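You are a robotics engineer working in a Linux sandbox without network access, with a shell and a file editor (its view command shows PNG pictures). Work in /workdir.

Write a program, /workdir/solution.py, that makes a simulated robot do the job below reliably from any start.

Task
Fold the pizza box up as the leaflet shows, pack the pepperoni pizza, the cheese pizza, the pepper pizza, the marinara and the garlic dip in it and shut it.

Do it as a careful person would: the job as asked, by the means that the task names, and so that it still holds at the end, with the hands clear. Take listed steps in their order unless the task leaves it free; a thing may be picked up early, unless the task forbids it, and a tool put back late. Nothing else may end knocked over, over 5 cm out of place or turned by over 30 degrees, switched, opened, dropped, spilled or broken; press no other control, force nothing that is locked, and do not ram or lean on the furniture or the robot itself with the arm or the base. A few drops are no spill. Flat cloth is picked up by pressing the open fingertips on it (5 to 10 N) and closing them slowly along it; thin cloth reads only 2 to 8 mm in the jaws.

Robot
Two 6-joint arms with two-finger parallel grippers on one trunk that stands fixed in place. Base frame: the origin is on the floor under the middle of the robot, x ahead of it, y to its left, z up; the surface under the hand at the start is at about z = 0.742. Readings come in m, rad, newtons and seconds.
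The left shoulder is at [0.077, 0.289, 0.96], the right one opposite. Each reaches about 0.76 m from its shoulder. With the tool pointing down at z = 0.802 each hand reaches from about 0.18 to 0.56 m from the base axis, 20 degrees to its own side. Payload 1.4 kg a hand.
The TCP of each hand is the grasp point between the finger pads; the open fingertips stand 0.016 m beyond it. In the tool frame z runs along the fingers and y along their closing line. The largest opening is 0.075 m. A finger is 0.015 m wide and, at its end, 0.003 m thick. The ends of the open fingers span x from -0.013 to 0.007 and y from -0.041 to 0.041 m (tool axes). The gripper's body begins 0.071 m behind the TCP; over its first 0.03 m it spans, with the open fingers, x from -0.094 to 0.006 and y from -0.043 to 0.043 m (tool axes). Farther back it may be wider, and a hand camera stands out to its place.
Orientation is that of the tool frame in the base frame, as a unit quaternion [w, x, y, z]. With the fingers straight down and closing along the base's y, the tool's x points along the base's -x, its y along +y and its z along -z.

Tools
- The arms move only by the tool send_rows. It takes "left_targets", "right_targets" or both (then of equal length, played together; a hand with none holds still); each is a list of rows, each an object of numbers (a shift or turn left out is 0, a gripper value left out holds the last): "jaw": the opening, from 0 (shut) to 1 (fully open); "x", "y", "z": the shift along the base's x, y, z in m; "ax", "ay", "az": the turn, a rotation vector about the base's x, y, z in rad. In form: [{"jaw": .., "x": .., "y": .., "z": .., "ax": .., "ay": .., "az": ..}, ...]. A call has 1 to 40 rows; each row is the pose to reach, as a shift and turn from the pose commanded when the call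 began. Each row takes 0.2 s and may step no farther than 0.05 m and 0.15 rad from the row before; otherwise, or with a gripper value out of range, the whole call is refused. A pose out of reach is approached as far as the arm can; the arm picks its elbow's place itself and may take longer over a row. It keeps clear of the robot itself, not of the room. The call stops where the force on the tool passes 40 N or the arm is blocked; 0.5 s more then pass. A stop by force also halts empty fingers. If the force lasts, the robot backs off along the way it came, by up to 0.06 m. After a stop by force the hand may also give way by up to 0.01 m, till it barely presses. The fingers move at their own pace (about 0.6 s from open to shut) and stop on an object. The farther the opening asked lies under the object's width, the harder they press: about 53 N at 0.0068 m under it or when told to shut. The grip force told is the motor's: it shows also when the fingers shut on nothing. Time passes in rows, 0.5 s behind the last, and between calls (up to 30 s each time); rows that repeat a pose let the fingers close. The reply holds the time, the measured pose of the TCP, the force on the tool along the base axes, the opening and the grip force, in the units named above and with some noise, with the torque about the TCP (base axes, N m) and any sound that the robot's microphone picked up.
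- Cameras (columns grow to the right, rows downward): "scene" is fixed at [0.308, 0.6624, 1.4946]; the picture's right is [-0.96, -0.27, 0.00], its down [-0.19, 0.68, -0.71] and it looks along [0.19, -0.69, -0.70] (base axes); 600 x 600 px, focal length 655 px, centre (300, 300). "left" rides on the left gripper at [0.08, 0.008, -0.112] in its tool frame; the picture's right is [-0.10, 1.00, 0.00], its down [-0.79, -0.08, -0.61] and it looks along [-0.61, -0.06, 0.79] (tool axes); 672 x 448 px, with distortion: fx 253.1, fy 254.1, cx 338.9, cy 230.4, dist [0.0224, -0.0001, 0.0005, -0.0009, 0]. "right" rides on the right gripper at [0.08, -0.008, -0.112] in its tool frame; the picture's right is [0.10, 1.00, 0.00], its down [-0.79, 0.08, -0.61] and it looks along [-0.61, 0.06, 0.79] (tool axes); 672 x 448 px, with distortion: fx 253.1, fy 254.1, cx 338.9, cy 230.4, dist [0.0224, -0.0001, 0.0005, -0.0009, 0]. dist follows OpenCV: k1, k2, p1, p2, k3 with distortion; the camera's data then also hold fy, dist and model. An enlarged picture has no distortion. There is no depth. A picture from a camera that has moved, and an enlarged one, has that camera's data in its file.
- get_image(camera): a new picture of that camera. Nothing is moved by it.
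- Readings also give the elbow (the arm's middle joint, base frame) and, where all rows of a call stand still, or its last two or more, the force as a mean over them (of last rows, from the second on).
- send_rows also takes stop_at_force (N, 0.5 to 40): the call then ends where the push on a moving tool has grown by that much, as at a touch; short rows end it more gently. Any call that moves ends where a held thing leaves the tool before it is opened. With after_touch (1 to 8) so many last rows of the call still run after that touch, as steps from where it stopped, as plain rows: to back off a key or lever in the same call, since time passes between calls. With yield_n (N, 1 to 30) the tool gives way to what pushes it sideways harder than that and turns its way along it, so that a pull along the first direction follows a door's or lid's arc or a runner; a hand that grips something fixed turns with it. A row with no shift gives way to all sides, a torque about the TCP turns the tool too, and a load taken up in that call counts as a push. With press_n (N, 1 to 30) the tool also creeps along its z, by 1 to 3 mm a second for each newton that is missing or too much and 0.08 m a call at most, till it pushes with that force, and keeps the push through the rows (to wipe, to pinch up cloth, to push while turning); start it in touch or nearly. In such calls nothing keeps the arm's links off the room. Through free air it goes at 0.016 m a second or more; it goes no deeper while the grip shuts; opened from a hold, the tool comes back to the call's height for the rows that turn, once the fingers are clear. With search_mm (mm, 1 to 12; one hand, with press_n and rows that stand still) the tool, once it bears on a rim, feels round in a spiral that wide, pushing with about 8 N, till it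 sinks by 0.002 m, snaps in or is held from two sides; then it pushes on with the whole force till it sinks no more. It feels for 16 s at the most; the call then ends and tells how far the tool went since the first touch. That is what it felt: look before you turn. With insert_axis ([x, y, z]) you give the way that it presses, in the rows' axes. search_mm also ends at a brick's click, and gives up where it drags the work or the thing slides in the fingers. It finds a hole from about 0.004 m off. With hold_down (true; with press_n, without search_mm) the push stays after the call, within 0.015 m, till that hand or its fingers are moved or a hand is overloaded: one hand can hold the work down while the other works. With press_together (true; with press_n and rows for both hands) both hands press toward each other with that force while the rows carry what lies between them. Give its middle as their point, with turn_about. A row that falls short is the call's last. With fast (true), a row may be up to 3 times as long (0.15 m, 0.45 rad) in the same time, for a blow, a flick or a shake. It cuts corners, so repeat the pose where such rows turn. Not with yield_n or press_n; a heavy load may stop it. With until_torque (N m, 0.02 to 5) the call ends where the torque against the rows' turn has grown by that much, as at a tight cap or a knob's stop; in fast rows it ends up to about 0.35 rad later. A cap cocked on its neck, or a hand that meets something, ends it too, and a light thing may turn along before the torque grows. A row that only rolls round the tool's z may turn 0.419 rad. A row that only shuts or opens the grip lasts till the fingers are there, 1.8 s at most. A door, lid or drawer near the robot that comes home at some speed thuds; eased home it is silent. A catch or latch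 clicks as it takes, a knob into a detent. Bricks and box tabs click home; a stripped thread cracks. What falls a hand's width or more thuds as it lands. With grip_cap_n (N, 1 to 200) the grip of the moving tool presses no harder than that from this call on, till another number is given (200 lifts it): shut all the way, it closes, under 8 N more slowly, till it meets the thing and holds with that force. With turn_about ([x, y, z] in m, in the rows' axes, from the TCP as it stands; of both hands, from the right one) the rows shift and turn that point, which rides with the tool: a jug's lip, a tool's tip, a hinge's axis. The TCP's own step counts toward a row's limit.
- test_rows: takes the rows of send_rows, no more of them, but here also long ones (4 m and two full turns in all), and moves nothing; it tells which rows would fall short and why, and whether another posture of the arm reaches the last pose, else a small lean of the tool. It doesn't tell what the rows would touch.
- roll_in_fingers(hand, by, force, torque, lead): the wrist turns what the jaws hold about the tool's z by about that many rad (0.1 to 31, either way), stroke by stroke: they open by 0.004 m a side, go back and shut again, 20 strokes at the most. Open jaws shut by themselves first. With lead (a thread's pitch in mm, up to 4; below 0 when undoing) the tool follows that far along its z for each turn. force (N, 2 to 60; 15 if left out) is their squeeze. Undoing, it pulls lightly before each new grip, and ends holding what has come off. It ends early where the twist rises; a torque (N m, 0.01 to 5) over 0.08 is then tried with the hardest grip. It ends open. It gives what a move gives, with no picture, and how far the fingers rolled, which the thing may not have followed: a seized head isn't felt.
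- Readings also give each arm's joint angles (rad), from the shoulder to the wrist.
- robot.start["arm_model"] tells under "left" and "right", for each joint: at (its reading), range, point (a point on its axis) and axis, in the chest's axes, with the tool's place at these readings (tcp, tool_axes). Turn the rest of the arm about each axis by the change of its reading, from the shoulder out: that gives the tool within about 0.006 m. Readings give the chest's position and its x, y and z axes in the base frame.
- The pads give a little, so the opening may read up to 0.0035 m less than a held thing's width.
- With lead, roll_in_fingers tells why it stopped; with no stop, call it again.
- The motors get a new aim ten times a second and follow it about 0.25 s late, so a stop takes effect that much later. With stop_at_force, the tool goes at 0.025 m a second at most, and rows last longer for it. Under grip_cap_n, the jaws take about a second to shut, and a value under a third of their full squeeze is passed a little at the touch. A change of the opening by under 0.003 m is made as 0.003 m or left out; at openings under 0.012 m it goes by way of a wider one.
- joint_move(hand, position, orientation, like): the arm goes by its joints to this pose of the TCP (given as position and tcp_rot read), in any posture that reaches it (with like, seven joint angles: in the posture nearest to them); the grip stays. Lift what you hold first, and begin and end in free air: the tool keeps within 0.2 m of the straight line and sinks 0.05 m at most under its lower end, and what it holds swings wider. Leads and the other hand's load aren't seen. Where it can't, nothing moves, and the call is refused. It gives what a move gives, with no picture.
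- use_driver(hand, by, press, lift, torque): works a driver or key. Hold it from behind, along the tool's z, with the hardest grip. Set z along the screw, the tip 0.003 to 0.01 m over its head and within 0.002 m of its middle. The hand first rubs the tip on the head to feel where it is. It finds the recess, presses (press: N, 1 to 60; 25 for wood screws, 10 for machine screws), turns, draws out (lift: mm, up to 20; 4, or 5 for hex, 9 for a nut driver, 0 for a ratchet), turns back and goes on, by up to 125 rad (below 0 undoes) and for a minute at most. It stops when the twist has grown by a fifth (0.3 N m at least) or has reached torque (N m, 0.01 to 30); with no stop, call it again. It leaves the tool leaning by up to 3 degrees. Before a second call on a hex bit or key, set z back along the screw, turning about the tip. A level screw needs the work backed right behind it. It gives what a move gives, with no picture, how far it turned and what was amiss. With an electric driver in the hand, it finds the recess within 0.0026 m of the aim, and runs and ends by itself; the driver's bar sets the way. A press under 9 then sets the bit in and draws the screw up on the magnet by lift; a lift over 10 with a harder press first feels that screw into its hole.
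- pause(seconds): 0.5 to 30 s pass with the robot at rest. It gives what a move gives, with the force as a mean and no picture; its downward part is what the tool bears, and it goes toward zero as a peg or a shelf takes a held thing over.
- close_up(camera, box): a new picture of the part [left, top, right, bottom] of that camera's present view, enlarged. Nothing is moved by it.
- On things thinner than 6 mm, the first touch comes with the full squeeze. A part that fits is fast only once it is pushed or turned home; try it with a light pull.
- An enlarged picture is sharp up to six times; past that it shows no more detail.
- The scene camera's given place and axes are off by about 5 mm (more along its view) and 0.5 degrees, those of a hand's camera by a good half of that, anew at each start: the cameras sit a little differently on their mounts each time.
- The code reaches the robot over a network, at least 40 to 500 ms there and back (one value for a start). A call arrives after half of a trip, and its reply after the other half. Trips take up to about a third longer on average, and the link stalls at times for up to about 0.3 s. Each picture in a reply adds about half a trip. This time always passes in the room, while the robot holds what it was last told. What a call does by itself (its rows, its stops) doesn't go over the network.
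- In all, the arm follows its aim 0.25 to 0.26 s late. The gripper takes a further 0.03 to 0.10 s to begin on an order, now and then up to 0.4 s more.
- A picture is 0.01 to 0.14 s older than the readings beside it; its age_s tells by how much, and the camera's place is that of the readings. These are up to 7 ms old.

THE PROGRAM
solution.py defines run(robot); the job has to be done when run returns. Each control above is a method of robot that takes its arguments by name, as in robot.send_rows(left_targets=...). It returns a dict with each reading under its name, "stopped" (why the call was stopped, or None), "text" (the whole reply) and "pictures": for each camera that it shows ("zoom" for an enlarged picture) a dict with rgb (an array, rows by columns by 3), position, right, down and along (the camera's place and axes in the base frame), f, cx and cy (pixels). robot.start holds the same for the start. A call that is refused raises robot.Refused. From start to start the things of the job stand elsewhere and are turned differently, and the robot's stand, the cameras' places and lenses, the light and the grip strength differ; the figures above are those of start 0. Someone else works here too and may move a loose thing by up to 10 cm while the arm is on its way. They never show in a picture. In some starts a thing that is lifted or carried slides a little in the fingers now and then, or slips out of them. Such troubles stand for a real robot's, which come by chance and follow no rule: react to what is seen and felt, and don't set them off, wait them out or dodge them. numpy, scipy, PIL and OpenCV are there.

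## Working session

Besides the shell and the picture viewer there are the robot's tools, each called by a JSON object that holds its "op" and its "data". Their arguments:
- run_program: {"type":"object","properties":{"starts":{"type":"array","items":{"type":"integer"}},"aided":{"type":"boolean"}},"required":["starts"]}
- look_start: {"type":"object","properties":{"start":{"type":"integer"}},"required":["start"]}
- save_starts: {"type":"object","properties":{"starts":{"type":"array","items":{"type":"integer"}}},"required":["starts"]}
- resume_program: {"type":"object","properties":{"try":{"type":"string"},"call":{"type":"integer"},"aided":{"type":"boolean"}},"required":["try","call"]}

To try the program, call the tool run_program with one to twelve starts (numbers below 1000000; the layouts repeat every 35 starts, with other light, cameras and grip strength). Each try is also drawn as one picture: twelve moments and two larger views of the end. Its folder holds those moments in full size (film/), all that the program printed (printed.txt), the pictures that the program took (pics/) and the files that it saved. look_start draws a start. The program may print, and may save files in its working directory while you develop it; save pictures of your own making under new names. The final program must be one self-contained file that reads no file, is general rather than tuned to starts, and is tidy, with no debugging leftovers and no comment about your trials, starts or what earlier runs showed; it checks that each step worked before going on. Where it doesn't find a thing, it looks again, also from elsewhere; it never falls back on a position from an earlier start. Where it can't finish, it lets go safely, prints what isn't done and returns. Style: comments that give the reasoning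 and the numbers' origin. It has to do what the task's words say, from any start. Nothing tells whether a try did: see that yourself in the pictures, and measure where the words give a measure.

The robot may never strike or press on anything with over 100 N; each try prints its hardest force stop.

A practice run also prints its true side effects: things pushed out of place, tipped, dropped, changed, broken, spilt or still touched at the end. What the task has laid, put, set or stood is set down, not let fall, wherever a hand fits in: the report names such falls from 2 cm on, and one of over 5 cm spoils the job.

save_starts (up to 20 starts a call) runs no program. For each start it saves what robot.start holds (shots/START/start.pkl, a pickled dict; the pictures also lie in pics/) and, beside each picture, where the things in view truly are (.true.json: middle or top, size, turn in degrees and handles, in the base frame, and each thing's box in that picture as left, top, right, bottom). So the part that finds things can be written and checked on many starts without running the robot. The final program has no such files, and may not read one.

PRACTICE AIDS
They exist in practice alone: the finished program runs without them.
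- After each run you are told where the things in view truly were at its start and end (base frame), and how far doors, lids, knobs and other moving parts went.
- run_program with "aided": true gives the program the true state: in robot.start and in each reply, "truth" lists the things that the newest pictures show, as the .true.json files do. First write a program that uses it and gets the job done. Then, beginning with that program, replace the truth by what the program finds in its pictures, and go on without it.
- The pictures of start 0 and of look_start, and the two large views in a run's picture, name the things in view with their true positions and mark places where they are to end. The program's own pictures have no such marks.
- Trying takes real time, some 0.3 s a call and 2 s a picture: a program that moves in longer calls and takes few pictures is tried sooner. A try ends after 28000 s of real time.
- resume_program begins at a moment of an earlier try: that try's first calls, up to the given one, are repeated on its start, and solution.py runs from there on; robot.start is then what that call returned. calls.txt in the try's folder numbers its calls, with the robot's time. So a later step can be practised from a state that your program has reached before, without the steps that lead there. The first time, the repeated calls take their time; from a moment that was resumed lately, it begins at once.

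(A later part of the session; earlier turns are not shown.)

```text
truly, at the end (base frame, m): pizza box middle [0.349, -0.157, 0.744], turned -68.0 degrees; pizza box inside top [0.35, -0.157, 0.745], turned -68.0 degrees; cheese pizza middle [0.374, -0.152, 0.754], turned 22.0 degrees; pepper pizza middle [0.397, -0.201, 0.754], turned -159.0 degrees; marinara middle [0.33, -0.209, 0.756], turned 15.0 degrees; garlic dip middle [0.3, -0.135, 0.756], turned 14.0 degrees; folded orange t-shirt middle [0.285, -0.413, 0.773], turned -95.0 degrees; orange t-shirt middle [0.399, 0.347, 0.769], its own corners (two of the hem, then the upper outer ends) [[0.416, 0.289, 0.748], [0.373, 0.32, 0.744], [0.434, 0.352, 0.743], [0.254, 0.362, 0.749]], the middle of its top edge [0.366, 0.391, 0.744], 20% lying open; folded orange t-shirt middle [0.282, -0.421, 0.752], turned -98.0 degrees; pizza box right side middle [0.383, -0.242, 0.768], turned to 90.3 degrees (shut 90.0, open 0.0); pizza box right lid wing middle [0.386, -0.235, 0.77], turned to 92.2 degrees (shut 90.0, open 0.0); pizza box wall top middle [0.28, -0.185, 0.793], turned to 86.2 degrees (shut 90.0, open 0.0); prize tray middle [0.504, -0.43, 0.757], turned -96.0 degrees; pizza box front wall middle [0.277, -0.186, 0.768], turned to 89.4 degrees (shut 90.0, open 0.0); pizza box inner wall middle [0.284, -0.183, 0.769], turned to 92.9 degrees (shut 90.0, open 0.0); pizza box lid flap middle [0.288, -0.182, 0.766], turned to 84.7 degrees (shut 90.0, open 0.0)
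truly, parts that move: pizza box front wall turns from 90 (shut) to 0 (open) degrees: -0 at the start, -3.9 to 90.7 on the way, 89.4 at the end; pizza box left front ear turns from 90 (shut) to 0 (open) degrees: -0 at the start, -46.3 to 137.5 on the way, 89.6 at the end; pizza box wall top turns from 90 (shut) to 0 (open) degrees: -0 at the start, -0.3 to 88.2 on the way, 86.2 at the end; pizza box left side turns from 90 (shut) to 0 (open) degrees: 0 at the start, 0 to 152.7 on the way, 89.7 at the end; pizza box inner wall turns from 90 (shut) to 0 (open) degrees: 0 at the start, 0 to 154.9 on the way, 92.9 at the end; pizza box right front ear turns from 90 (shut) to 0 (open) degrees: -0 at the start, -41.5 to 139.9 on the way, 89.6 at the end; pizza box back wall turns from 90 (shut) to 0 (open) degrees: -0 at the start, -1.3 to 90.5 on the way, 87.6 at the end; pizza box left back ear turns from 90 (shut) to 0 (open) degrees: 0 at the start, -46.8 to 146.5 on the way, 89.4 at the end

start 117: the program ran to its end; ended at 2786 s after 845 calls; force stops 0; side effects: none; picture: runs/094_start117/film.png
truly, at the start (base frame, m): pizza box middle [0.35, -0.038, 0.746], turned -97.0 degrees; pepperoni pizza middle [0.585, 0.218, 0.762], turned -84.0 degrees; pizza box inside top [0.351, -0.038, 0.748], turned -97.0 degrees; cheese pizza middle [0.511, 0.211, 0.762], turned -82.0 degrees; pepper pizza middle [0.437, 0.204, 0.762], turned -85.0 degrees; marinara middle [0.362, 0.237, 0.763], turned -85.0 degrees; garlic dip middle [0.369, 0.157, 0.763], turned -85.0 degrees; pizza box front wall middle [0.249, -0.025, 0.746], turned to -0.0 degrees (shut 90.0, open 0.0); pizza box wall top middle [0.221, -0.022, 0.746], turned to -0.0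 degrees (shut 90.0, open 0.0); pizza box inner wall middle [0.194, -0.018, 0.746], turned to -0.0 degrees (shut 90.0, open 0.0); pizza box right front ear middle [0.234, -0.14, 0.746], turned to -0.0 degrees (shut 90.0, open 0.0); pizza box left front ear middle [0.262, 0.09, 0.746], turned to -0.0 degrees (shut 90.0, open 0.0); pizza box right side middle [0.336, -0.153, 0.746], turned to 0.0 degrees (shut 90.0, open 0.0); pizza box left side middle [0.364, 0.078, 0.746], turned to 0.0 degrees (shut 90.0, open 0.0); pizza box back wall middle [0.45, -0.05, 0.746], turned to -0.0 degrees (shut 90.0, open 0.0); wooden serving board middle [0.47, 0.207, 0.749], turned -85.0 degrees
truly, at the end (base frame, m): pizza box middle [0.353, -0.037, 0.746], turned -90.0 degrees; pizza box inside top [0.355, -0.037, 0.748], turned -90.0 degrees; cheese pizza middle [0.385, -0.044, 0.757], turned 0.0 degrees; marinara middle [0.316, -0.08, 0.758], turned 6.0 degrees; garlic dip middle [0.316, 0.002, 0.758], turned 6.0 degrees; orange t-shirt middle [0.35, 0.442, 0.771], its own corners (two of the hem, then the upper outer ends) [[0.378, 0.389, 0.75], [0.329, 0.41, 0.746], [0.383, 0.454, 0.746], [0.205, 0.426, 0.752]], the middle of its top edge [0.308, 0.478, 0.746], 20% lying open; folded orange t-shirt middle [0.397, -0.325, 0.776], turned -83.0 degrees; folded orange t-shirt middle [0.395, -0.333, 0.755], turned -86.0 degrees; wooden serving board middle [0.47, 0.207, 0.749], turned -84.0 degrees; crayons middle [0.547, 0.451, 0.755], turned -79.0 degrees; yo-yo middle [0.567, 0.347, 0.761], turned -85.0 degrees; pizza box right side middle [0.353, -0.128, 0.771], turned to 91.5 degrees (shut 90.0, open 0.0); pizza box right lid wing middle [0.357, -0.122, 0.774], turned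 to 95.5 degrees (shut 90.0, open 0.0); pizza box right front ear middle [0.28, -0.098, 0.77], turned to 89.6 degrees (shut 90.0, open 0.0); pizza box right back ear middle [0.426, -0.101, 0.77], turned to 89.9 degrees (shut 90.0, open 0.0); prize tray middle [0.617, -0.307, 0.76], turned -82.0 degrees
truly, parts that move: pizza box front wall turns from 90 (shut) to 0 (open) degrees: -0 at the start, -0.6 to 90.7 on the way, 89.4 at the end; pizza box wall top turns from 90 (shut) to 0 (open) degrees: -0 at the start, -0.3 to 86.9 on the way, 85 at the end; pizza box inner wall turns from 90 (shut) to 0 (open) degrees: -0 at the start, -0 to 155 on the way, 94.1 at the end; pizza box right front ear turns from 90 (shut) to 0 (open) degrees: -0 at the start, -15.4 to 138.2 on the way, 89.6 at the end; pizza box left front ear turns from 90 (shut) to 0 (open) degrees: -0 at the start, -41.3 to 140.5 on the way, 89.6 at the end; pizza box right side turns from 90 (shut) to 0 (open) degrees: 0 at the start, 0 to 143.4 on the way, 91.5 at the end; pizza box left side turns from 90 (shut) to 0 (open) degrees: 0 at the start, 0 to 151.3 on the way, 89.5 at the end; pizza box back wall turns from 90 (shut) to 0 (open) degrees: -0 at the start, -2.3 to 90.5 on the way, 87.6 at the end
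Trouble when trying to fold the left side up: the right hand has missed the card
Trouble when trying to pack the garlic dip: the garlic dip isn't in the left hand

start 119: the program ran to its end; ended at 2607 s after 785 calls; force stops 0; side effects: none; picture: runs/094_start119/film.png
truly, at the start (base frame, m): pizza box middle [0.374, -0.145, 0.738], turned -76.0 degrees; pepperoni pizza middle [0.571, 0.135, 0.754], turned -86.0 degrees; pizza box inside top [0.376, -0.145, 0.74], turned -76.0 degrees; cheese pizza middle [0.497, 0.131, 0.754], turned -85.0 degrees; pepper pizza middle [0.423, 0.128, 0.754], turned -88.0 degrees; marinara middle [0.349, 0.164, 0.755], turned -87.0 degrees; garlic dip middle [0.353, 0.084, 0.755], turned -87.0 degrees; pizza box left side middle [0.347, -0.032, 0.738], turned to 0.0 degrees (shut 90.0, open 0.0); pizza box left front ear middle [0.247, -0.057, 0.738], turned to -0.0 degrees (shut 90.0, open 0.0); pizza box front wall middle [0.276, -0.17, 0.738], turned to -0.0 degrees (shut 90.0, open 0.0); pizza box wall top middle [0.249, -0.176, 0.738], turned to -0.0 degrees (shut 90.0, open 0.0); pizza box inner wall middle [0.222, -0.183, 0.738], turned to 0.0 degrees (shut 90.0, open 0.0); pizza box left back ear middle [0.445, -0.009, 0.738], turned to 0.0 degrees (shut 90.0, open 0.0); pizza box back wall middle [0.473, -0.121, 0.738], turned to -0.0 degrees (shut 90.0, open 0.0); orange t-shirt middle [0.348, 0.369, 0.763], its own corners (two of the hem, then the upper outer ends) [[0.373, 0.315, 0.743], [0.325, 0.339, 0.739], [0.381, 0.38, 0.738], [0.202, 0.361, 0.744]], the middle of its top edge [0.308, 0.407, 0.739], 20% lying open; pizza box right side middle [0.402, -0.258, 0.738], turned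 to 0.0 degrees (shut 90.0, open 0.0)
truly, at the end (base frame, m): pizza box middle [0.348, -0.149, 0.738], turned -78.0 degrees; pizza box inside top [0.35, -0.148, 0.74], turned -78.0 degrees; pepper pizza middle [0.387, -0.197, 0.749], turned -168.0 degrees; marinara middle [0.321, -0.196, 0.75], turned -105.0 degrees; garlic dip middle [0.304, -0.117, 0.75], turned 16.0 degrees; orange t-shirt middle [0.348, 0.369, 0.763], its own corners (two of the hem, then the upper outer ends) [[0.373, 0.315, 0.743], [0.325, 0.339, 0.739], [0.381, 0.38, 0.738], [0.202, 0.361, 0.744]], the middle of its top edge [0.308, 0.407, 0.739], 20% lying open; folded orange t-shirt middle [0.357, -0.408, 0.768], turned -84.0 degrees; folded orange t-shirt middle [0.358, -0.414, 0.747], turned -86.0 degrees; pizza box right side middle [0.366, -0.238, 0.763], turned to 89.4 degrees (shut 90.0, open 0.0); pizza box right lid wing middle [0.37, -0.232, 0.768], turned to 91.4 degrees (shut 90.0, open 0.0); pizza box right front ear middle [0.289, -0.225, 0.763], turned to 89.6 degrees (shut 90.0, open 0.0); pizza box wall top middle [0.276, -0.163, 0.788], turned to 90.5 degrees (shut 90.0, open 0.0); pizza box right back ear middle [0.433, -0.197, 0.763], turned to 89.4 degrees (shut 90.0, open 0.0); pizza box lid middle [0.355, -0.147, 0.786], turned to 93.3 degrees (shut 90.0, open 0.0); pizza box lid flap middle [0.284, -0.162, 0.765], turned to 86.4 degrees (shut 90.0, open 0.0); pizza box inner wall middle [0.28, -0.163, 0.763], turned to 88.6 degrees (shut 90.0, open 0.0)
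truly, parts that move: pizza box left side turns from 90 (shut) to 0 (open) degrees: 0 at the start, 0 to 152.5 on the way, 89.4 at the end; pizza box left front ear turns from 90 (shut) to 0 (open) degrees: -0 at the start, -45.8 to 137.6 on the way, 89.6 at the end; pizza box front wall turns from 90 (shut) to 0 (open) degrees: -0 at the start, -0.1 to 90.7 on the way, 89.4 at the end; pizza box wall top turns from 90 (shut) to 0 (open) degrees: -0 at the start, -0.3 to 92.6 on the way, 90.5 at the end; pizza box inner wall turns from 90 (shut) to 0 (open) degrees: 0 at the start, 0 to 155 on the way, 88.6 at the end; pizza box left back ear turns from 90 (shut) to 0 (open) degrees: 0 at the start, -46.3 to 152.6 on the way, 89.8 at the end; pizza box back wall turns from 90 (shut) to 0 (open) degrees: -0 at the start, -1.3 to 90.5 on the way, 87.6 at the end; pizza box right side turns from 90 (shut) to 0 (open) degrees: 0 at the start, 0 to 150.6 on the way, 89.4 at the end

start 120: the program ran to its end; ended at 2917 s after 868 calls; force stops 0; side effects: none; picture: runs/094_start120/film.png
truly, at the start (base frame, m): pizza box middle [0.465, -0.183, 0.748], turned -87.0 degrees; pepperoni pizza middle [0.61, 0.11, 0.764], turned -83.0 degrees; pizza box inside top [0.467, -0.183, 0.749], turned -87.0 degrees; cheese pizza middle [0.537, 0.102, 0.764], turned -81.0 degrees; pepper pizza middle [0.463, 0.094, 0.764], turned -84.0 degrees; marinara middle [0.387, 0.126, 0.765], turned -84.0 degrees; garlic dip middle [0.396, 0.046, 0.765], turned -84.0 degrees; pizza box left front ear middle [0.357, -0.073, 0.748], turned to -0.0 degrees (shut 90.0, open 0.0); pizza box inner wall middle [0.308, -0.191, 0.748], turned to 0.0 degrees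 (shut 90.0, open 0.0); pizza box wall top middle [0.336, -0.19, 0.748], turned to -0.0 degrees (shut 90.0, open 0.0); pizza box front wall middle [0.364, -0.188, 0.748], turned to -0.0 degrees (shut 90.0, open 0.0); pizza box left side middle [0.459, -0.067, 0.748], turned to 0.0 degrees (shut 90.0, open 0.0); pizza box right front ear middle [0.368, -0.304, 0.748], turned to -0.0 degrees (shut 90.0, open 0.0); wooden serving board middle [0.496, 0.097, 0.75], turned -84.0 degrees; orange t-shirt middle [0.373, 0.33, 0.773], its own corners (two of the hem, then the upper outer ends) [[0.402, 0.278, 0.752], [0.353, 0.298, 0.748], [0.405, 0.343, 0.748], [0.228, 0.313, 0.754]], the middle of its top edge [0.331, 0.365, 0.748], 20% lying open; pizza box right side middle [0.471, -0.299, 0.748], turned to 0.0 degrees (shut 90.0, open 0.0)
truly, at the end (base frame, m): pizza box middle [0.341, -0.185, 0.748], turned -78.0 degrees; pizza box inside top [0.342, -0.185, 0.749], turned -78.0 degrees; pepper pizza middle [0.38, -0.236, 0.759], turned -169.0 degrees; marinara middle [0.312, -0.232, 0.76], turned 118.0 degrees; garlic dip middle [0.296, -0.154, 0.76], turned -23.0 degrees; orange t-shirt middle [0.373, 0.33, 0.773], its own corners (two of the hem, then the upper outer ends) [[0.402, 0.278, 0.752], [0.353, 0.298, 0.748], [0.405, 0.343, 0.748], [0.228, 0.313, 0.754]], the middle of its top edge [0.331, 0.365, 0.748], 20% lying open; pizza box right side middle [0.359, -0.275, 0.773], turned to 89.3 degrees (shut 90.0, open 0.0); pizza box right lid wing middle [0.362, -0.269, 0.778], turned to 92.5 degrees (shut 90.0, open 0.0); pizza box right front ear middle [0.282, -0.262, 0.773], turned to 89.6 degrees (shut 90.0, open 0.0); folded orange t-shirt middle [0.427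, -0.442, 0.778], turned -86.0 degrees; folded orange t-shirt middle [0.428, -0.45, 0.757], turned -86.0 degrees; pizza box wall top middle [0.269, -0.201, 0.797], turned to 89.9 degrees (shut 90.0, open 0.0); pizza box lid middle [0.347, -0.184, 0.796], turned to 92.7 degrees (shut 90.0, open 0.0); pizza box lid flap middle [0.277, -0.199, 0.775], turned to 87.0 degrees (shut 90.0, open 0.0); pizza box inner wall middle [0.272, -0.2, 0.773], turned to 89.3 degrees (shut 90.0, open 0.0); pizza box front wall middle [0.265, -0.201, 0.773], turned to 89.4 degrees (shut 90.0, open 0.0)
truly, parts that move: pizza box left front ear turns from 90 (shut) to 0 (open) degrees: -0 at the start, -40.1 to 137.2 on the way, 89.6 at the end; pizza box inner wall turns from 90 (shut) to 0 (open) degrees: 0 at the start, 0 to 154.9 on the way, 89.3 at the end; pizza box wall top turns from 90 (shut) to 0 (open) degrees: -0 at the start, -0 to 92.5 on the way, 89.9 at the end; pizza box front wall turns from 90 (shut) to 0 (open) degrees: -0 at the start, -0.1 to 90.7 on the way, 89.4 at the end; pizza box left side turns from 90 (shut) to 0 (open) degrees: 0 at the start, 0 to 151 on the way, 89.3 at the end; pizza box right front ear turns from 90 (shut) to 0 (open) degrees: -0 at the start, -43.3 to 140.5 on the way, 89.6 at the end; pizza box right side turns from 90 (shut) to 0 (open) degrees: 0 at the start, 0 to 151.8 on the way, 89.3 at the end; pizza box left back ear turns from 90 (shut) to 0 (open) degrees: 0 at the start, -40.6 to 144.9 on the way, 89.4 at the end

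start 121: the program ran to its end; ended at 2890 s after 860 calls; force stops 1, the hardest at 40 N; side effects: none; picture: runs/094_start121/film.png
truly, at the start (base frame, m): pizza box middle [0.374, -0.155, 0.751], turned -93.0 degrees; pepperoni pizza middle [0.667, 0.077, 0.767], turned -89.0 degrees; pizza box inside top [0.376, -0.155, 0.753], turned -93.0 degrees; cheese pizza middle [0.593, 0.076, 0.767], turned -87.0 degrees; pepper pizza middle [0.519, 0.076, 0.767], turned -90.0 degrees; marinara middle [0.447, 0.116, 0.768], turned -90.0 degrees; garlic dip middle [0.447, 0.036, 0.768], turned -90.0 degrees; pizza box front wall middle [0.273, -0.15, 0.751], turned to -0.0 degrees (shut 90.0, open 0.0); pizza box left front ear middle [0.278, -0.034, 0.751], turned to -0.0 degrees (shut 90.0, open 0.0); pizza box left side middle [0.38, -0.039, 0.751], turned to 0.0 degrees (shut 90.0, open 0.0); pizza box wall top middle [0.245, -0.149, 0.751], turned to -0.0 degrees (shut 90.0, open 0.0); pizza box inner wall middle [0.218, -0.147, 0.751], turned to -0.0 degrees (shut 90.0, open 0.0); pizza box left back ear middle [0.481, -0.044, 0.751], turned to 0.0 degrees (shut 90.0, open 0.0); pizza box back wall middle [0.475, -0.16, 0.751], turned to -0.0 degrees (shut 90.0, open 0.0); pizza box right front ear middle [0.266, -0.266, 0.751], turned to -0.0 degrees (shut 90.0, open 0.0); pizza box right side middle [0.369, -0.271, 0.751], turned to 0.0 degrees (shut 90.0, open 0.0)
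truly, at the end (base frame, m): pizza box middle [0.344, -0.152, 0.751], turned -79.0 degrees; pizza box inside top [0.345, -0.151, 0.753], turned -79.0 degrees; pepper pizza middle [0.382, -0.202, 0.762], turned 11.0 degrees; marinara middle [0.315, -0.2, 0.763], turned 11.0 degrees; garlic dip middle [0.3, -0.121, 0.763], turned 11.0 degrees; folded orange t-shirt middle [0.43, -0.447, 0.781], turned -89.0 degrees; pizza box right side middle [0.361, -0.242, 0.776], turned to 89.9 degrees (shut 90.0, open 0.0); orange t-shirt middle [0.454, 0.32, 0.776], its own corners (two of the hem, then the upper outer ends) [[0.477, 0.265, 0.755], [0.43, 0.291, 0.751], [0.487, 0.33, 0.751], [0.308, 0.319, 0.757]], the middle of its top edge [0.415, 0.36, 0.751], 20% lying open; pizza box right lid wing middle [0.364, -0.236, 0.781], turned to 91.1 degrees (shut 90.0, open 0.0); folded orange t-shirt middle [0.428, -0.455, 0.76], turned -91.0 degrees; pizza box right front ear middle [0.283, -0.226, 0.776], turned to 89.6 degrees (shut 90.0, open 0.0); pizza box wall top middle [0.271, -0.165, 0.8], turned to 87.7 degrees (shut 90.0, open 0.0); pizza box lid middle [0.35, -0.15, 0.799], turned to 93.3 degrees (shut 90.0, open 0.0); pizza box lid flap middle [0.279, -0.164, 0.778], turned to 86.4 degrees (shut 90.0, open 0.0); pizza box inner wall middle [0.275, -0.164, 0.776], turned to 91.5 degrees (shut 90.0, open 0.0); pizza box front wall middle [0.268, -0.166, 0.776], turned to 89.4 degrees (shut 90.0, open 0.0)
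truly, parts that move: pizza box front wall turns from 90 (shut) to 0 (open) degrees: -0 at the start, -1.4 to 90.7 on the way, 89.4 at the end; pizza box left front ear turns from 90 (shut) to 0 (open) degrees: -0 at the start, -46.6 to 137.6 on the way, 89.6 at the end; pizza box left side turns from 90 (shut) to 0 (open) degrees: 0 at the start, 0 to 152.7 on the way, 89.4 at the end; pizza box wall top turns from 90 (shut) to 0 (open) degrees: -0 at the start, -0.2 to 89.7 on the way, 87.7 at the end; pizza box inner wall turns from 90 (shut) to 0 (open) degrees: -0 at the start, -0 to 154.9 on the way, 91.5 at the end; pizza box left back ear turns from 90 (shut) to 0 (open) degrees: 0 at the start, -47.1 to 146.2 on the way, 89.4 at the end; pizza box back wall turns from 90 (shut) to 0 (open) degrees: -0 at the start, -1.3 to 90.5 on the way, 87.5 at the end; pizza box right front ear turns from 90 (shut) to 0 (open) degrees: -0 at the start, -48 to 140.6 on the way, 89.6 at the end

start 123: the program ran to its end; ended at 2854 s after 886 calls; force stops 0; side effects: none; picture: runs/094_start123/film.png
truly, at the start (base frame, m): pizza box middle [0.407, -0.207, 0.736], turned -93.0 degrees; pepperoni pizza middle [0.594, 0.042, 0.751], turned -90.0 degrees; pizza box inside top [0.408, -0.207, 0.737], turned -93.0 degrees; cheese pizza middle [0.52, 0.042, 0.751], turned -88.0 degrees; pepper pizza middle [0.446, 0.043, 0.751], turned -91.0 degrees; marinara middle [0.374, 0.083, 0.753], turned -90.0 degrees; garlic dip middle [0.374, 0.003, 0.753], turned -90.0 degrees; orange t-shirt middle [0.384, 0.288, 0.761], its own corners (two of the hem, then the upper outer ends) [[0.406, 0.233, 0.74], [0.36, 0.259, 0.736], [0.417, 0.297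, 0.735], [0.238, 0.288, 0.741]], the middle of its top edge [0.346, 0.328, 0.736], 20% lying open; wooden serving board middle [0.479, 0.042, 0.738], turned -90.0 degrees; pizza box left front ear middle [0.311, -0.086, 0.736], turned to -0.0 degrees (shut 90.0, open 0.0); pizza box front wall middle [0.306, -0.202, 0.736], turned to -0.0 degrees (shut 90.0, open 0.0); pizza box wall top middle [0.278, -0.2, 0.736], turned to -0.0 degrees (shut 90.0, open 0.0); pizza box inner wall middle [0.25, -0.199, 0.736], turned to 0.0 degrees (shut 90.0, open 0.0); pizza box left side middle [0.413, -0.091, 0.736], turned to 0.0 degrees (shut 90.0, open 0.0); yo-yo middle [0.59, 0.172, 0.75], turned -90.0 degrees; crayons middle [0.581, 0.277, 0.744], turned -84.0 degrees
truly, at the end (base frame, m): pizza box middle [0.346, -0.204, 0.736], turned -68.0 degrees; pepperoni pizza middle [0.355, -0.149, 0.746], turned 22.0 degrees; pizza box inside top [0.347, -0.203, 0.737], turned -68.0 degrees; cheese pizza middle [0.373, -0.199, 0.746], turned 21.0 degrees; pepper pizza middle [0.393, -0.245, 0.746], turned 21.0 degrees; garlic dip middle [0.296, -0.179, 0.748], turned -21.0 degrees; pizza box right front ear middle [0.301, -0.289, 0.76], turned to 89.6 degrees (shut 90.0, open 0.0); folded orange t-shirt middle [0.35, -0.481, 0.765], turned -90.0 degrees; pizza box right side middle [0.38, -0.289, 0.76], turned to 89.6 degrees (shut 90.0, open 0.0); orange t-shirt middle [0.384, 0.288, 0.761], its own corners (two of the hem, then the upper outer ends) [[0.406, 0.233, 0.74], [0.36, 0.259, 0.736], [0.417, 0.297, 0.735], [0.238, 0.288, 0.741]], the middle of its top edge [0.346, 0.328, 0.736], 20% lying open; pizza box right lid wing middle [0.382, -0.282, 0.763], turned to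 92.8 degrees (shut 90.0, open 0.0); pizza box wall top middle [0.278, -0.231, 0.785], turned to 86.8 degrees (shut 90.0, open 0.0); folded orange t-shirt middle [0.349, -0.489, 0.744], turned -92.0 degrees; pizza box front wall middle [0.275, -0.232, 0.76], turned to 89.4 degrees (shut 90.0, open 0.0); pizza box inner wall middle [0.281, -0.229, 0.761], turned to 92.4 degrees (shut 90.0, open 0.0); pizza box lid flap middle [0.285, -0.228, 0.76], turned to 85.4 degrees (shut 90.0, open 0.0)
truly, parts that move: pizza box left front ear turns from 90 (shut) to 0 (open) degrees: -0 at the start, -47.7 to 137.3 on the way, 89.6 at the end; pizza box front wall turns from 90 (shut) to 0 (open) degrees: -0 at the start, -1.3 to 90.7 on the way, 89.4 at the end; pizza box wall top turns from 90 (shut) to 0 (open) degrees: -0 at the start, -0.3 to 88.8 on the way, 86.8 at the end; pizza box inner wall turns from 90 (shut) to 0 (open) degrees: 0 at the start, 0 to 155 on the way, 92.4 at the end; pizza box left side turns from 90 (shut) to 0 (open) degrees: 0 at the start, 0 to 153 on the way, 89.6 at the end; pizza box right front ear turns from 90 (shut) to 0 (open) degrees: -0 at the start, -27.8 to 140 on the way, 89.6 at the end; pizza box right side turns from 90 (shut) to 0 (open) degrees: 0 at the start, 0 to 148.1 on the way, 89.6 at the end; pizza box right back ear turns from 90 (shut) to 0 (open) degrees: 0 at the start, -27.9 to 146.7 on the way, 89.4 at the end
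Trouble when trying to pack the pepper pizza: the pepper pizza isn't in the right hand

start 124: the program ran to its end; ended at 2866 s after 842 calls; force stops 0; side effects: pepperoni pizza was let fall 4 cm into its place; picture: runs/094_start124/film.png
truly, at the start (base frame, m): pizza box middle [0.456, -0.032, 0.741], turned -84.0 degrees; pepperoni pizza middle [0.563, 0.23, 0.757], turned -88.0 degrees; pizza box inside top [0.457, -0.032, 0.742], turned -84.0 degrees; cheese pizza middle [0.489, 0.228, 0.757], turned -86.0 degrees; pepper pizza middle [0.415, 0.227, 0.757], turned -89.0 degrees; marinara middle [0.343, 0.266, 0.758], turned -89.0 degrees; garlic dip middle [0.344, 0.186, 0.758], turned -89.0 degrees; pizza box inner wall middle [0.3, -0.048, 0.741], turned to 0.0 degrees (shut 90.0, open 0.0); pizza box wall top middle [0.327, -0.045, 0.741], turned to -0.0 degrees (shut 90.0, open 0.0); pizza box front wall middle [0.355, -0.043, 0.741], turned to -0.0 degrees (shut 90.0, open 0.0); pizza box left front ear middle [0.342, 0.073, 0.741], turned to -0.0 degrees (shut 90.0, open 0.0); pizza box right front ear middle [0.366, -0.158, 0.741], turned to -0.0 degrees (shut 90.0, open 0.0); wooden serving board middle [0.448, 0.228, 0.743], turned -89.0 degrees; orange t-shirt middle [0.384, 0.474, 0.766], its own corners (two of the hem, then the upper outer ends) [[0.408, 0.42, 0.745], [0.361, 0.445, 0.741], [0.417, 0.485, 0.74], [0.238, 0.469, 0.746]], the middle of its top edge [0.345, 0.513, 0.741], 20% lying open; pizza box left side middle [0.444, 0.083, 0.741], turned to 0.0 degrees (shut 90.0, open 0.0); pizza box right side middle [0.468, -0.148, 0.741], turned to 0.0 degrees (shut 90.0, open 0.0)
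truly, at the end (base frame, m): pizza box middle [0.306, -0.054, 0.741], turned -85.0 degrees; pepperoni pizza middle [0.337, 0.011, 0.774], turned -169.0 degrees; pizza box inside top [0.308, -0.054, 0.742], turned -85.0 degrees; cheese pizza middle [0.33, -0.057, 0.752], turned 5.0 degrees; pepper pizza middle [0.34, -0.107, 0.752], turned -174.0 degrees; marinara middle [0.343, 0.266, 0.758], turned -89.0 degrees; garlic dip middle [0.344, 0.186, 0.758], turned -89.0 degrees; pizza box lid flap middle [0.521, -0.033, 0.886], turned to 65.2 degrees (shut 90.0, open 0.0); orange t-shirt middle [0.384, 0.474, 0.766], its own corners (two of the hem, then the upper outer ends) [[0.408, 0.42, 0.745], [0.361, 0.445, 0.741], [0.417, 0.485, 0.74], [0.238, 0.469, 0.746]], the middle of its top edge [0.345, 0.513, 0.741], 20% lying open; pizza box right lid wing middle [0.471, -0.126, 0.836], turned to 90.1 degrees (shut 90.0, open 0.0); pizza box lid middle [0.473, -0.038, 0.82], turned to 0.2 degrees (shut 90.0, open 0.0); pizza box left lid wing middle [0.455, 0.047, 0.836], turned to 93.3 degrees (shut 90.0, open 0.0); pizza box right back ear middle [0.385, -0.111, 0.766], turned to 90.2 degrees (shut 90.0, open 0.0); pizza box wall top middle [0.233, -0.061, 0.79], turned to 84.5 degrees (shut 90.0, open 0.0); pizza box back wall middle [0.401, -0.045, 0.757], turned to 41.0 degrees (shut 90.0, open 0.0); pizza box left back ear middle [0.375, 0.017, 0.765], turned to 85.6 degrees (shut 90.0, open 0.0)
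truly, parts that move: pizza box inner wall turns from 90 (shut) to 0 (open) degrees: 0 at the start, 0 to 155 on the way, 94.6 at the end; pizza box wall top turns from 90 (shut) to 0 (open) degrees: -0 at the start, -0 to 86.5 on the way, 84.5 at the end; pizza box front wall turns from 90 (shut) to 0 (open) degrees: -0 at the start, -0 to 90.7 on the way, 89.4 at the end; pizza box left front ear turns from 90 (shut) to 0 (open) degrees: -0 at the start, -50.9 to 137.2 on the way, 89.6 at the end; pizza box right front ear turns from 90 (shut) to 0 (open) degrees: -0 at the start, -26.8 to 140 on the way, 89.6 at the end; pizza box left side turns from 90 (shut) to 0 (open) degrees: 0 at the start, 0 to 154.1 on the way, 89.4 at the end; pizza box right side turns from 90 (shut) to 0 (open) degrees: 0 at the start, 0 to 147.3 on the way, 88.9 at the end; pizza box back wall turns from 90 (shut) to 0 (open) degrees: -0 at the start, -5.9 to 86.4 on the way, 41 at the end
Trouble when trying to pack the pepperoni pizza: the pepperoni pizza isn't in the left hand
Trouble when trying to pack the pepperoni pizza: the pepperoni pizza isn't to be found
Trouble when trying to pack the pepperoni pizza: the pepperoni pizza isn't to be found
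Trouble when trying to pack the pepperoni pizza: the pepperoni pizza isn't to be found
Trouble when trying to pack the pepperoni pizza: the pepperoni pizza isn't to be found
```

```bash
cd /workdir && cp -r src old/src_v18 && tools/sm 094 | cut -c1-200; grep -h "repacked\|forced" runs/094_*/log.txt | sed 's/np.float64//g' | tr '\n' ';'; for s in 105:11:12 124:13:14 123:11:12 117:15:16; do IFS=: read a b c <<<$s; echo "== $a"; tools/lg 094_start$a $b $c | cut -c1-200 | head -32; done
```

```text
105: T | 0 92 | 90 | 83 | 55 84 | 75 92 | 45 87 | 1 | 84 91 | 92 | 66 | 42 T | -inf T -inf T -inf T -inf T -inf 
111: T | 21 90 | 88 | 36 85 | 47 84 | 86 93 | 86 | 1 | 89 | 93 | 67 | 41 | 7 | 7 | 6 | 5 | 6 | 181 
112: | 91 | 86 | 46 85 | 46 85 | 85 91 | 44 88 | 1 | 89 | 93 | 66 | 43 | 7 | 7 | 8 | 5 | 4 | 180 
113: | 92 | 90 | 83 | 57 85 | 74 87 | 44 86 | 1 | 90 | 91 | 66 | 42 | 5 | 1 | 7 | 5 | 7 | 181 
115: | 91 | 90 | 85 | 56 85 | 75 92 | 45 88 | 1 | 91 | 92 | 66 | 43 | 10 | 9 | 5 | 7 | 7 | 181 
117: T | 21 90 | 85 | 46 85 | 84 | 85 92 | 76 93 | 1 | 97 | 95 | 70 | 43 | 4 | 2 | 9 | 6 T | -inf 5 | 180 
119: | 90 | 89 | 83 | 67 85 | 63 87 | 91 | 1 | 89 | 91 | 67 | 42 | 5 | 7 | 6 | 6 | 6 | 180 
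120: | 90 | 90 | 83 | 55 85 | 75 92 | 55 87 | 1 | 82 88 | 92 | 68 | 42 | 4 | 5 | 9 | 5 | 7 | 180 
121: | 91 | 91 | 82 | 56 85 | 75 92 | 45 88 | 1 | 90 | 91 | 68 | 42 | 5 | 5 | 5 | 6 | 7 | 179 
123: | 91 | 85 | 81 | 69 85 | 74 86 | 55 88 | 1 | 90 | 92 | 67 | 41 T | -inf 4 | 8 | 4 | 8 | 5 | 180 
124: | 91 | 89 | 83 | 46 85 | 75 91 | 91 | 1 | 91 | 90 | 70 | 40 | 7 | 11 T | -inf T -inf T -inf T -inf T -inf 
77: | 24 90 | 86 | 46 85 | 47 85 | 85 92 | 45 88 | 1 | 89 | 93 | 68 | 42 | 7 | 3 | 5 | 6 | 6 | 180 
repacked False 1 [(3.7), (7.9), (4.8), (5.5), (5.0)];forced garlic dip 6.00;repacked False 0 [(5.7), (7.3), (7.2), (5.0), (3.9)];forced marinara 6.50;repacked False 1 [(5.7), (1.8), (3.6), (5.9), (4.9)];forced garlic dip 3.90;repacked False 2 [(2.1), (7.8), (4.3), (6.2), (5.8)];repacked False 2 [(4.1), (2.2), (5.0), (5.5), (5.9)];repacked False 1 [(5.2), (6.3), (4.4), (6.1), (5.8)];forced garlic dip 7.30;repacked False 2 [(3.9), (5.2), (3.8), (4.7), (6.0)];repacked False 1 [(5.3), (4.6), (3.8), (5.7), (6.5)];forced garlic dip 6.70;repacked False 2 [(4.5), (6.8), (4.0), (7.4), (4.6)];repacked False 0 [(5.5), (3.0), (4.6), (6.2), (5.6)];forced marinara 6.20;== 105
 food 641l cheese1.10 garlic1.12 marinar1.12d(-1 -0 -4) pepper1.12 peppero1.06
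chose right 0.0 pack_path (180 15 0) None
 food 645r cheese1.11d(-5 -1 4) garlic1.12 pepper0.97d(-3 -1 4) peppero1.07d(-5 -1 4)
chose right 48.1 pack_path (180 25 0) None
 food 649r cheese1.11d(-3 -2 4) garlic1.10 marinar1.11d(-4 2 0) pepper1.08d(-2 -3 4) peppero1.04d(-4 -3 4)
#651 around r tip [115.2 263.2 27.5] err [2.5 2.3 11.2] rot [0.8 -0.7 -0.1] F [-2. -1.2 3.5] gap 61.7/0.2 T back=42
#652 held r tip [120.2 266.2 27.2] err [7.5 5.4 10.8] rot [1.4 -1.7 -0.1] F [-1.9 0.1 2.9] gap 37.8/3.9 
#654 held r tip [11.8 -42.8 70.5] err [-1.8 -0.7 -1. ] rot [0. 0.2 -0.5] F [0.9 0.5 0.8] gap 0.0/0.0 T back=40 lf=94 box=(275 -329 741 y2 t0)
TROUBLE pack the pepper pizza the pepper pizza isn't in the right hand
 look 659_right q=0.18/0.16back,lbe,lf/0.24/0.21back,front,inner/0.21back,front,inner LOST 
 look 659_right q=0.24/0.13/0.13front,inner,L LOST 
 look 661_right q=0.87 E top=82(88) 
JOB pack the pepper pizza #0 -> -inf
 look 664_left q=0.00/0.00 LOST 
 food 664l cheese1.01d(-3 -4 3) garlic1.00 marinar0.92 peppero1.04d(-3 -4 3)
 look 666_left q=0.62/0.61 LOST 
 food 666l cheese1.11 garlic1.12 marinar1.12
 look 668_left q=0.00/0.00 LOST 
 food 668l cheese1.12 garlic0.87 marinar1.12 peppero1.10d(1 -1 4)
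 food 669s garlic1.12d(-3 0 4)
 look 671_left q=0.45/0.46 LOST 
 food 671l marinar1.12
 look 673_left q=0.64/0.64 LOST 
 food 673l cheese1.10 garlic1.12 marinar1.12
 look 675_left q=0.00/0.00 LOST 
 food 675l cheese1.12 peppero1.12
 food 676s garlic1.04
 look 679_right q=0.90 E top=82(88) 
 food 679r marinar0.90
 look 681_right q=0.78/0.78back,lid 
 food 681r cheese1.12 peppero1.12d(-1 -4 4)
 look 683_right q=0.00/0.00 LOST 
== 124
 look 688_left q=0.69/0.92 LOST 
 food 688l peppero1.10d(-5 -4 3)
chose left 6.5 pack_path (180 8 0) None
 food 693l peppero1.08d(-5 -1 3)
#697 around l tip [289.9 252.7 18. ] err [1.3 0.2 3.4] rot [-0. -0.3 0.2] F [2.1 -0.4 0.6] gap 63.0/0.1 
#698 held l tip [290.2 252.9 16.3] err [1.5 0.3 1.7] rot [-0.1 -0.3 0.2] F [1.4 -0.7 0.2] gap 39.3/1.6 
#700 held l tip [14.1 47. 76.1] err [3.6 -4.1 6.4] rot [-0.8 0.6 -0.8] F [-0.5 0.4 -1.1] gap 0.0/23.8 T lbe=86 top=84 box=(306 -54 741 y5 t0)
TROUBLE pack the pepperoni pizza the pepperoni pizza isn't in the left hand
 look 705_left q=0.85/0.85lbe E lbe=91(86) 
 look 708_right q=0.74/0.74lbe/0.75/0.75lbe LOST 
 look 710_right q=0.80/0.84lbe E lbe=79(86) 
JOB pack the pepperoni pizza #0 -> -inf
 look 713_left q=0.65/1.00 LOST 
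 food 713l
 look 715_left q=0.74/0.76 LOST 
 food 715l
 look 717_left q=0.00/0.00 LOST 
 food 717l marinar1.06
 food 718s garlic1.12d(-6 -0 0) marinar1.12d(-6 -1 -1)
 look 720_left q=0.83 E lbe=79(86) 
 food 720l cheese0.90 garlic1.12d(-5 -2 1) marinar1.12d(-6 -2 -1) pepper0.90d(1 8 7)
 look 722_left q=0.79 
 food 722l pepper1.11d(3 7 6)
 food 723s marinar1.12d(-6 -1 -1)
 look 725_left q=0.80 E lbe=79(86) 
 food 725l cheese0.87d(0 1 4) garlic0.87d(-5 -3 0) pepper0.99d(-0 12 10)
 look 727_left q=0.75/0.84 E lbe=79(86) dbox=[-7.2 3.9 -1.2 0.9] 
 food 727l
 food 728s garlic1.04d(-6 3 3) marinar1.12d(-6 -1 -1)
 look 730_left q=0.82/0.99 LOST 
 food 730l garlic1.12d(-5 3 2) marinar1.12d(-6 1 -0)
 look 732_left q=0.76 
== 123
 food 646l cheese1.09d(7 -1 3) garlic1.12d(6 0 3) marinar1.12d(8 -1 -1) pepper1.11d(7 -1 3) peppero1.02d(6 -2 4)
chose right 0.0 pack_path (180 15 0) None
 food 650r cheese1.11d(4 -2 4) garlic1.12d(5 -1 2) pepper1.11d(4 -1 3) peppero1.07d(2 -2 6)
#654 around r tip [107.2 258. 19.1] err [0.2 2.2 4.7] rot [0.4 -0.4 0.1] F [-1. 1.1 -0.3] gap 61.9/0.1 T back=41
#655 held r tip [106.6 257.5 14.9] err [-0.3 1.7 0.5] rot [0.3 -0.4 0. ] F [0.5 -0.1 1.8] gap 36.9/4.2 
#657 held r tip [12.5 -41.6 74.9] err [0.7 0.4 4.4] rot [-0.8 -0.3 -0.7] F [0.4 0.7 -0.6] gap 0.0/4.4 
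TROUBLE pack the pepper pizza the pepper pizza isn't in the right hand
 look 662_right q=0.88 E top=82(87) 
 look 664_right q=0.89 E top=82(87) 
JOB pack the pepper pizza #0 -> -inf
 food 667l cheese1.09d(7 -3 2) garlic1.12d(6 -1 3) marinar1.12d(7 -2 0) pepper0.99d(7 -3 1) peppero1.01d(6 -3 4)
chose right 1.2 slide_path (left (35 50 -15 0 23 0) (331 -181 735)) None
 look 670_right q=0.90 E top=82(87) inner=97(92) 
#674 work [0. 0. 0.] r tip [89.8 86.1 24.9] err [1.7 0.8 -2.3] rot [0. -0.1 -0.1] F [0.4 -0.6 -1.1] gap 2.1/55.8 T box=(331 -179 736 y-35 t0)
 look 677_right q=0.86 E top=82(87) dbox=[6.2 -2. -1.1 0.4] T back=40
chose left 73.8 pack_path (0 35 -12) None
 food 681l garlic1.09d(7 -1 -0) marinar1.12d(6 -2 -1) pepper1.11d(6 -2 3)
#687 around l tip [-23.1 203.2 26.7] err [5.7 -1. 10.9] rot [-0. -1.4 -0.1] F [0. 0. 2.] gap 65.9/0.1 
#688 held l tip [-26.6 202.1 20.2] err [2.1 -2.1 4.4] rot [-0.4 -0.7 -0. ] F [0.2 -0.6 2.1] gap 36.1/5.0 
 look 690_left q=0.85 E top=82(87) inner=97(92) 
#694 down l tip [36.5 -55.3 17.9] err [3.8 -1.3 12.7] rot [-0.4 -1.3 0.2] F [-0.1 1.3 0.6] gap 36.1/5.1 T rbe=85 box=(334 -185 736 y-33 t0)
 look 699_right q=0.93 E top=82(87) inner=97(92) dbox=[3. -0.9 -1.1 -0.4] 
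 food 699r cheese1.09d(4 -2 2) garlic1.12 pepper1.12@(29 -52 0)y-1 peppero1.02
JOB pack the pepper pizza #1 -> 4
== 117
 food 733l cheese1.12d(-0 1 4) garlic1.12d(-4 3 2) marinar1.12 pepper1.12 peppero1.11
chose left 3.8 pack_path (0 15 0) None
 food 736l cheese0.86d(-2 10 7) garlic1.11d(-3 4 1)
#739 around l tip [-65. 174.2 13.6] err [0.9 -1.6 0.5] rot [-0.1 -0.2 -0.1] F [-0.5 0. 0.6] gap 66.1/0.0 
#740 held l tip [-65.6 174.6 12.7] err [0.3 -1.2 -0.3] rot [-0.1 -0. 0. ] F [-0.3 0.5 0. ] gap 44.1/7.0 
#742 held l tip [-34.7 39.6 71.5] err [0.6 -0.4 1. ] rot [0.4 0.3 0.5] F [-0.6 1.7 0.2] gap 0.0/22.3 
TROUBLE pack the garlic dip the garlic dip isn't in the left hand
JOB pack the garlic dip #0 -> -inf
 food 751l cheese1.12d(-1 2 5) garlic1.12d(-3 4 0) marinar1.12 pepper1.11 peppero1.10
chose left 3.8 pack_path (0 15 0) None
 food 754l garlic1.11d(-4 4 0)
#756 around l tip [-69.7 173.7 11.6] err [-0.6 -1.8 -0.8] rot [-0.1 0.2 -0.3] F [-0.8 0.4 0.2] gap 66.1/0.2 
#757 held l tip [-70.8 173.9 10. ] err [-1.6 -1.6 -2.4] rot [-0.2 0.2 -0.2] F [0.4 0.4 0. ] gap 44.1/7.1 
#761 down l tip [-39.1 40.6 4.9] err [-1.8 0.6 1.4] rot [0.2 0. -0.1] F [-0.5 0.2 3. ] gap 43.0/53.9 T lbe=89 box=(372 -29 746 y-20 t0)
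 food 765l garlic1.12@(-36 39 2)y6 marinar1.12 pepper1.10 peppero1.08@(29 49 2)y1
JOB pack the garlic dip #1 -> 5
```

```bash
cd /workdir && cat tools/grips.py; python3 tools/grips.py 094; python3 tools/grips.py 093; cat tools/when.py; sed -n '645,660p' runs/094_start105/calls.txt | cut -c1-220; ls runs/094_start105/pics | awk -F_ '$1>=640 && $1<=665' | tr '\n' ' '
```

```text
import sys,glob,re
for r in sorted(sum((glob.glob(f'runs/{a}_start*') for a in sys.argv[1:]),[])):
    try: L=open(r+'/log.txt').read().split('\n')
    except Exception: continue
    out='';on=False;sl='?'
    for l in L:
        if 'pack_path' in l: sl=l.split('(')[1].split()[1]
        if ' held ' in l and 'gap' in l:
            on=True;z=re.search(r'err \[(.*?)\]',l)[1].split()[2];out+=f" |s{sl} z{float(z):.0f} "+re.search(r'gap (\S+)',l)[1]
        if on and 'left the tool' in l: out+=' LEFT'+re.search(r'row (\d+)',l)[1]
        if on and ' down ' in l and 'err' in l: out+=' d%.0f'%float(re.search(r'err \[(.*?)\]',l)[1].split()[2])
        if 'JOB' in l: on=False
    if out and (len(sys.argv)<3 or 'LEFT' in out): print(r[5:].replace('_start','/'),out)
094/105  |s25 z11 37.8/3.9 |s25 z-1 0.0/0.0
094/111  |s15 z-2 37.0/4.3 d3 |s8 z-1 38.6/2.3 d3 |s15 z-2 39.5/1.9 d2 |s15 z-1 44.2/6.3 d3 |s8 z-2 44.2/7.5 d3 |s8 z-2 44.2/7.5 d4
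094/112  |s35 z-2 37.1/3.8 d3 |s25 z-3 37.4/2.9 d1 |s15 z4 36.7/3.5 d9 |s15 z4 44.3/6.4 d7 |s15 z-3 43.6/7.9 d0 |s8 z-1 43.9/5.4 d2
094/113  |s15 z-3 39.2/2.0 d1 |s25 z-2 37.2/3.9 d6 |s35 z-4 37.2/4.6 d1 |s8 z-2 44.0/2.6 d-0 |s15 z-3 44.0/7.1 d2 |s0 z0 44.0/6.4 d6
094/115  |s25 z4 36.7/4.1 d4 |s35 z-2 38.9/2.9 d2 |s15 z6 36.1/4.4 d12 |s15 z-2 44.0/5.8 d6 |s15 z-1 44.2/6.0 d4
094/117  |s15 z-3 38.1/3.4 d1 |s15 z1 37.1/4.4 d5 |s25 z-4 37.8/3.3 d1 |s8 z5 44.1/5.8 d8 |s15 z-0 44.1/7.0 |s15 z1 0.0/22.3 |s15 z-2 44.1/7.1 d1
094/119  |s25 z1 37.0/5.1 d4 |s25 z-1 40.3/2.7 d5 |s35 z5 39.3/1.5 d10 |s15 z-1 43.9/6.9 d3 |s8 z-2 43.9/7.4 d3 |s8 z-3 43.9/5.8 d6
094/120  |s35 z-5 38.8/1.7 d0 |s35 z3 37.1/3.0 d8 |s25 z-3 38.4/2.1 d3 |s-8 z1 43.9/6.9 d3 |s15 z-3 44.2/5.4 d1
094/121  |s35 z2 39.0/3.2 d6 |s25 z-4 37.8/4.7 d0 |s25 z-4 38.7/2.6 d3 |s15 z-2 43.8/5.7 d-0 |s8 z-4 43.8/6.0 d1 |s8 z-1 44.2/6.8 d8
094/123  |s15 z0 36.9/4.2 |s15 z4 0.0/4.4 |s35 z4 36.1/5.0 d13 |s35 z-1 38.6/1.9 d4 |s25 z-3 36.9/4.8 d3 |s15 z-2 43.9/6.5 d1 |s8 z4 44.1/7.6 d7
094/124  |s15 z-0 36.9/3.9 d5 |s8 z-1 36.3/4.8 d3 |s8 z2 39.3/1.6 |s8 z6 0.0/23.8
094/77  |s25 z-3 37.6/3.4 d2 |s25 z-4 38.4/2.4 d2 |s25 z-5 38.8/2.2 d1 |s8 z-1 44.0/6.0 d2 |s8 z-2 44.0/6.7 d2 |s8 z-1 44.0/6.3 d3
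093/105  |s15 z-4 38.4/2.3 d1 |s35 z-3 37.4/4.4 d8 |s25 z-3 39.3/1.7 d0 |s15 z-3 43.7/6.7 d3 |s15 z-2 44.1/6.3 d2
093/106  |s25 z-3 36.5/4.3 d4 |s35 z3 36.7/3.2 d11 |s35 z-1 36.0/4.6 d4 |s15 z-2 43.9/7.7 d0 |s15 z0 43.9/7.7 d5
093/107  |s15 z-3 37.0/4.4 d1 |s35 z0 38.0/2.7 d6 |s25 z-4 37.6/2.9 d0 |s15 z-1 44.2/7.3 d1 |s8 z-3 44.2/6.4 d2
093/108  |s25 z-1 38.4/2.0 d2 |s15 z-3 38.4/1.8 d3 |s15 z-2 38.4/2.4 d3 |s15 z-2 43.8/4.9 d-0 |s15 z-2 44.2/6.7 d3
093/109  |s25 z-2 37.0/4.2 d3 |s35 z0 36.7/4.6 d6 |s25 z-2 39.4/1.9 d3 |s15 z10 44.0/4.3 d1 |s8 z-2 44.0/6.8 d3
093/110  |s25 z-3 38.2/2.9 d4 |s35 z7 38.6/2.2 d10 |s15 z-5 39.5/1.5 d1 |s15 z-1 44.1/6.7 d2 |s15 z-1 44.3/5.0 d3
093/113  |s15 z-1 37.6/4.1 d3 |s15 z-1 38.8/2.4 d7 |s35 z2 35.6/17.4 |s35 z6 0.0/0.0 |s25 z0 37.6/2.3 d4 |s8 z6 44.0/6.3 LEFT15 d0 |s8 z-3 44.0/5.9 d3
093/114  |s15 z-2 38.7/2.6 d2 |s8 z-3 38.5/3.0 d2 |s15 z-1 39.5/1.7 d4 |s15 z-1 44.0/4.4 d1 |s15 z-0 44.0/7.2 d4
093/116  |s15 z0 37.1/4.4 d4 |s15 z-1 37.1/5.1 d5 |s25 z-4 38.8/2.4 d9 |s8 z-2 43.7/7.1 LEFT13 d1 |s8 z-1 44.4/2.9 d3
093/118  |s15 z1 40.3/2.6 d5 |s15 z1 38.4/2.4 d6 |s15 z-2 38.8/2.1 d3 |s15 z1 44.1/6.4 d4 |s8 z-3 44.1/6.9 d2
093/122  |s25 z-2 41.4/1.9 |s25 z2 0.0/25.1 |s25 z-1 38.4/1.9 d2 |s35 z-2 42.0/1.5 d7 |s25 z2 38.4/2.6 d6 |s8 z-2 43.7/6.8 d0 |s8 z-1 44.2/3.8 d3
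093/77  |s25 z-2 36.8/3.9 d7 |s25 z-2 38.8/2.6 d2 |s25 z-4 38.8/2.6 d3 |s8 z0 44.0/3.1 LEFT15 d0 |s8 z-2 44.4/2.5 LEFT15 d0
# when.py run... : at which looks other things moved by more than 4 mm
import sys,glob,pickle,numpy as np
for d in sys.argv[1:]:
    last={};out=[];prev={}
    for f in sorted(glob.glob(d+'/look_*.pkl')+glob.glob(d+'/food_*.pkl'),key=lambda f:int(f.split('_')[-2])):
        T=pickle.load(open(f,'rb'))[2];n=int(f.split('_')[-2])
        for k,v in T.items():
            if 'centre' in v and 'now' not in v and not any(w in k for w in('pizza','dip','marinara','shirt')):
                c=np.array(v['centre'])*1000
                if k in last and np.linalg.norm(c-last[k])>4: out.append(f'{k} {prev[k]}..{n} {(c-last[k]).round()[:2]}');last[k]=c
                last.setdefault(k,c);prev[k]=n
    if out: print(d.split('/')[-1],'; '.join(out))
645 2280.1 s get_image
646 2282.8 s send_rows
647 2284.2 s send_rows
648 2285.6 s send_rows
649 2285.7 s get_image
650 2287.6 s send_rows
651 2288.9 s send_rows
652 2292.9 s send_rows
653 2299.9 s send_rows
654 2304.7 s send_rows
655 2306.4 s send_rows
656 2308.4 s send_rows
657 2309.2 s send_rows
658 2313.3 s send_rows
659 2313.3 s get_image
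660 2323.0 s send_rows
641_right.json 641_right.png 648_right.json 648_right.png 650_right.json 650_right.png 653_left.json 653_left.png 
```

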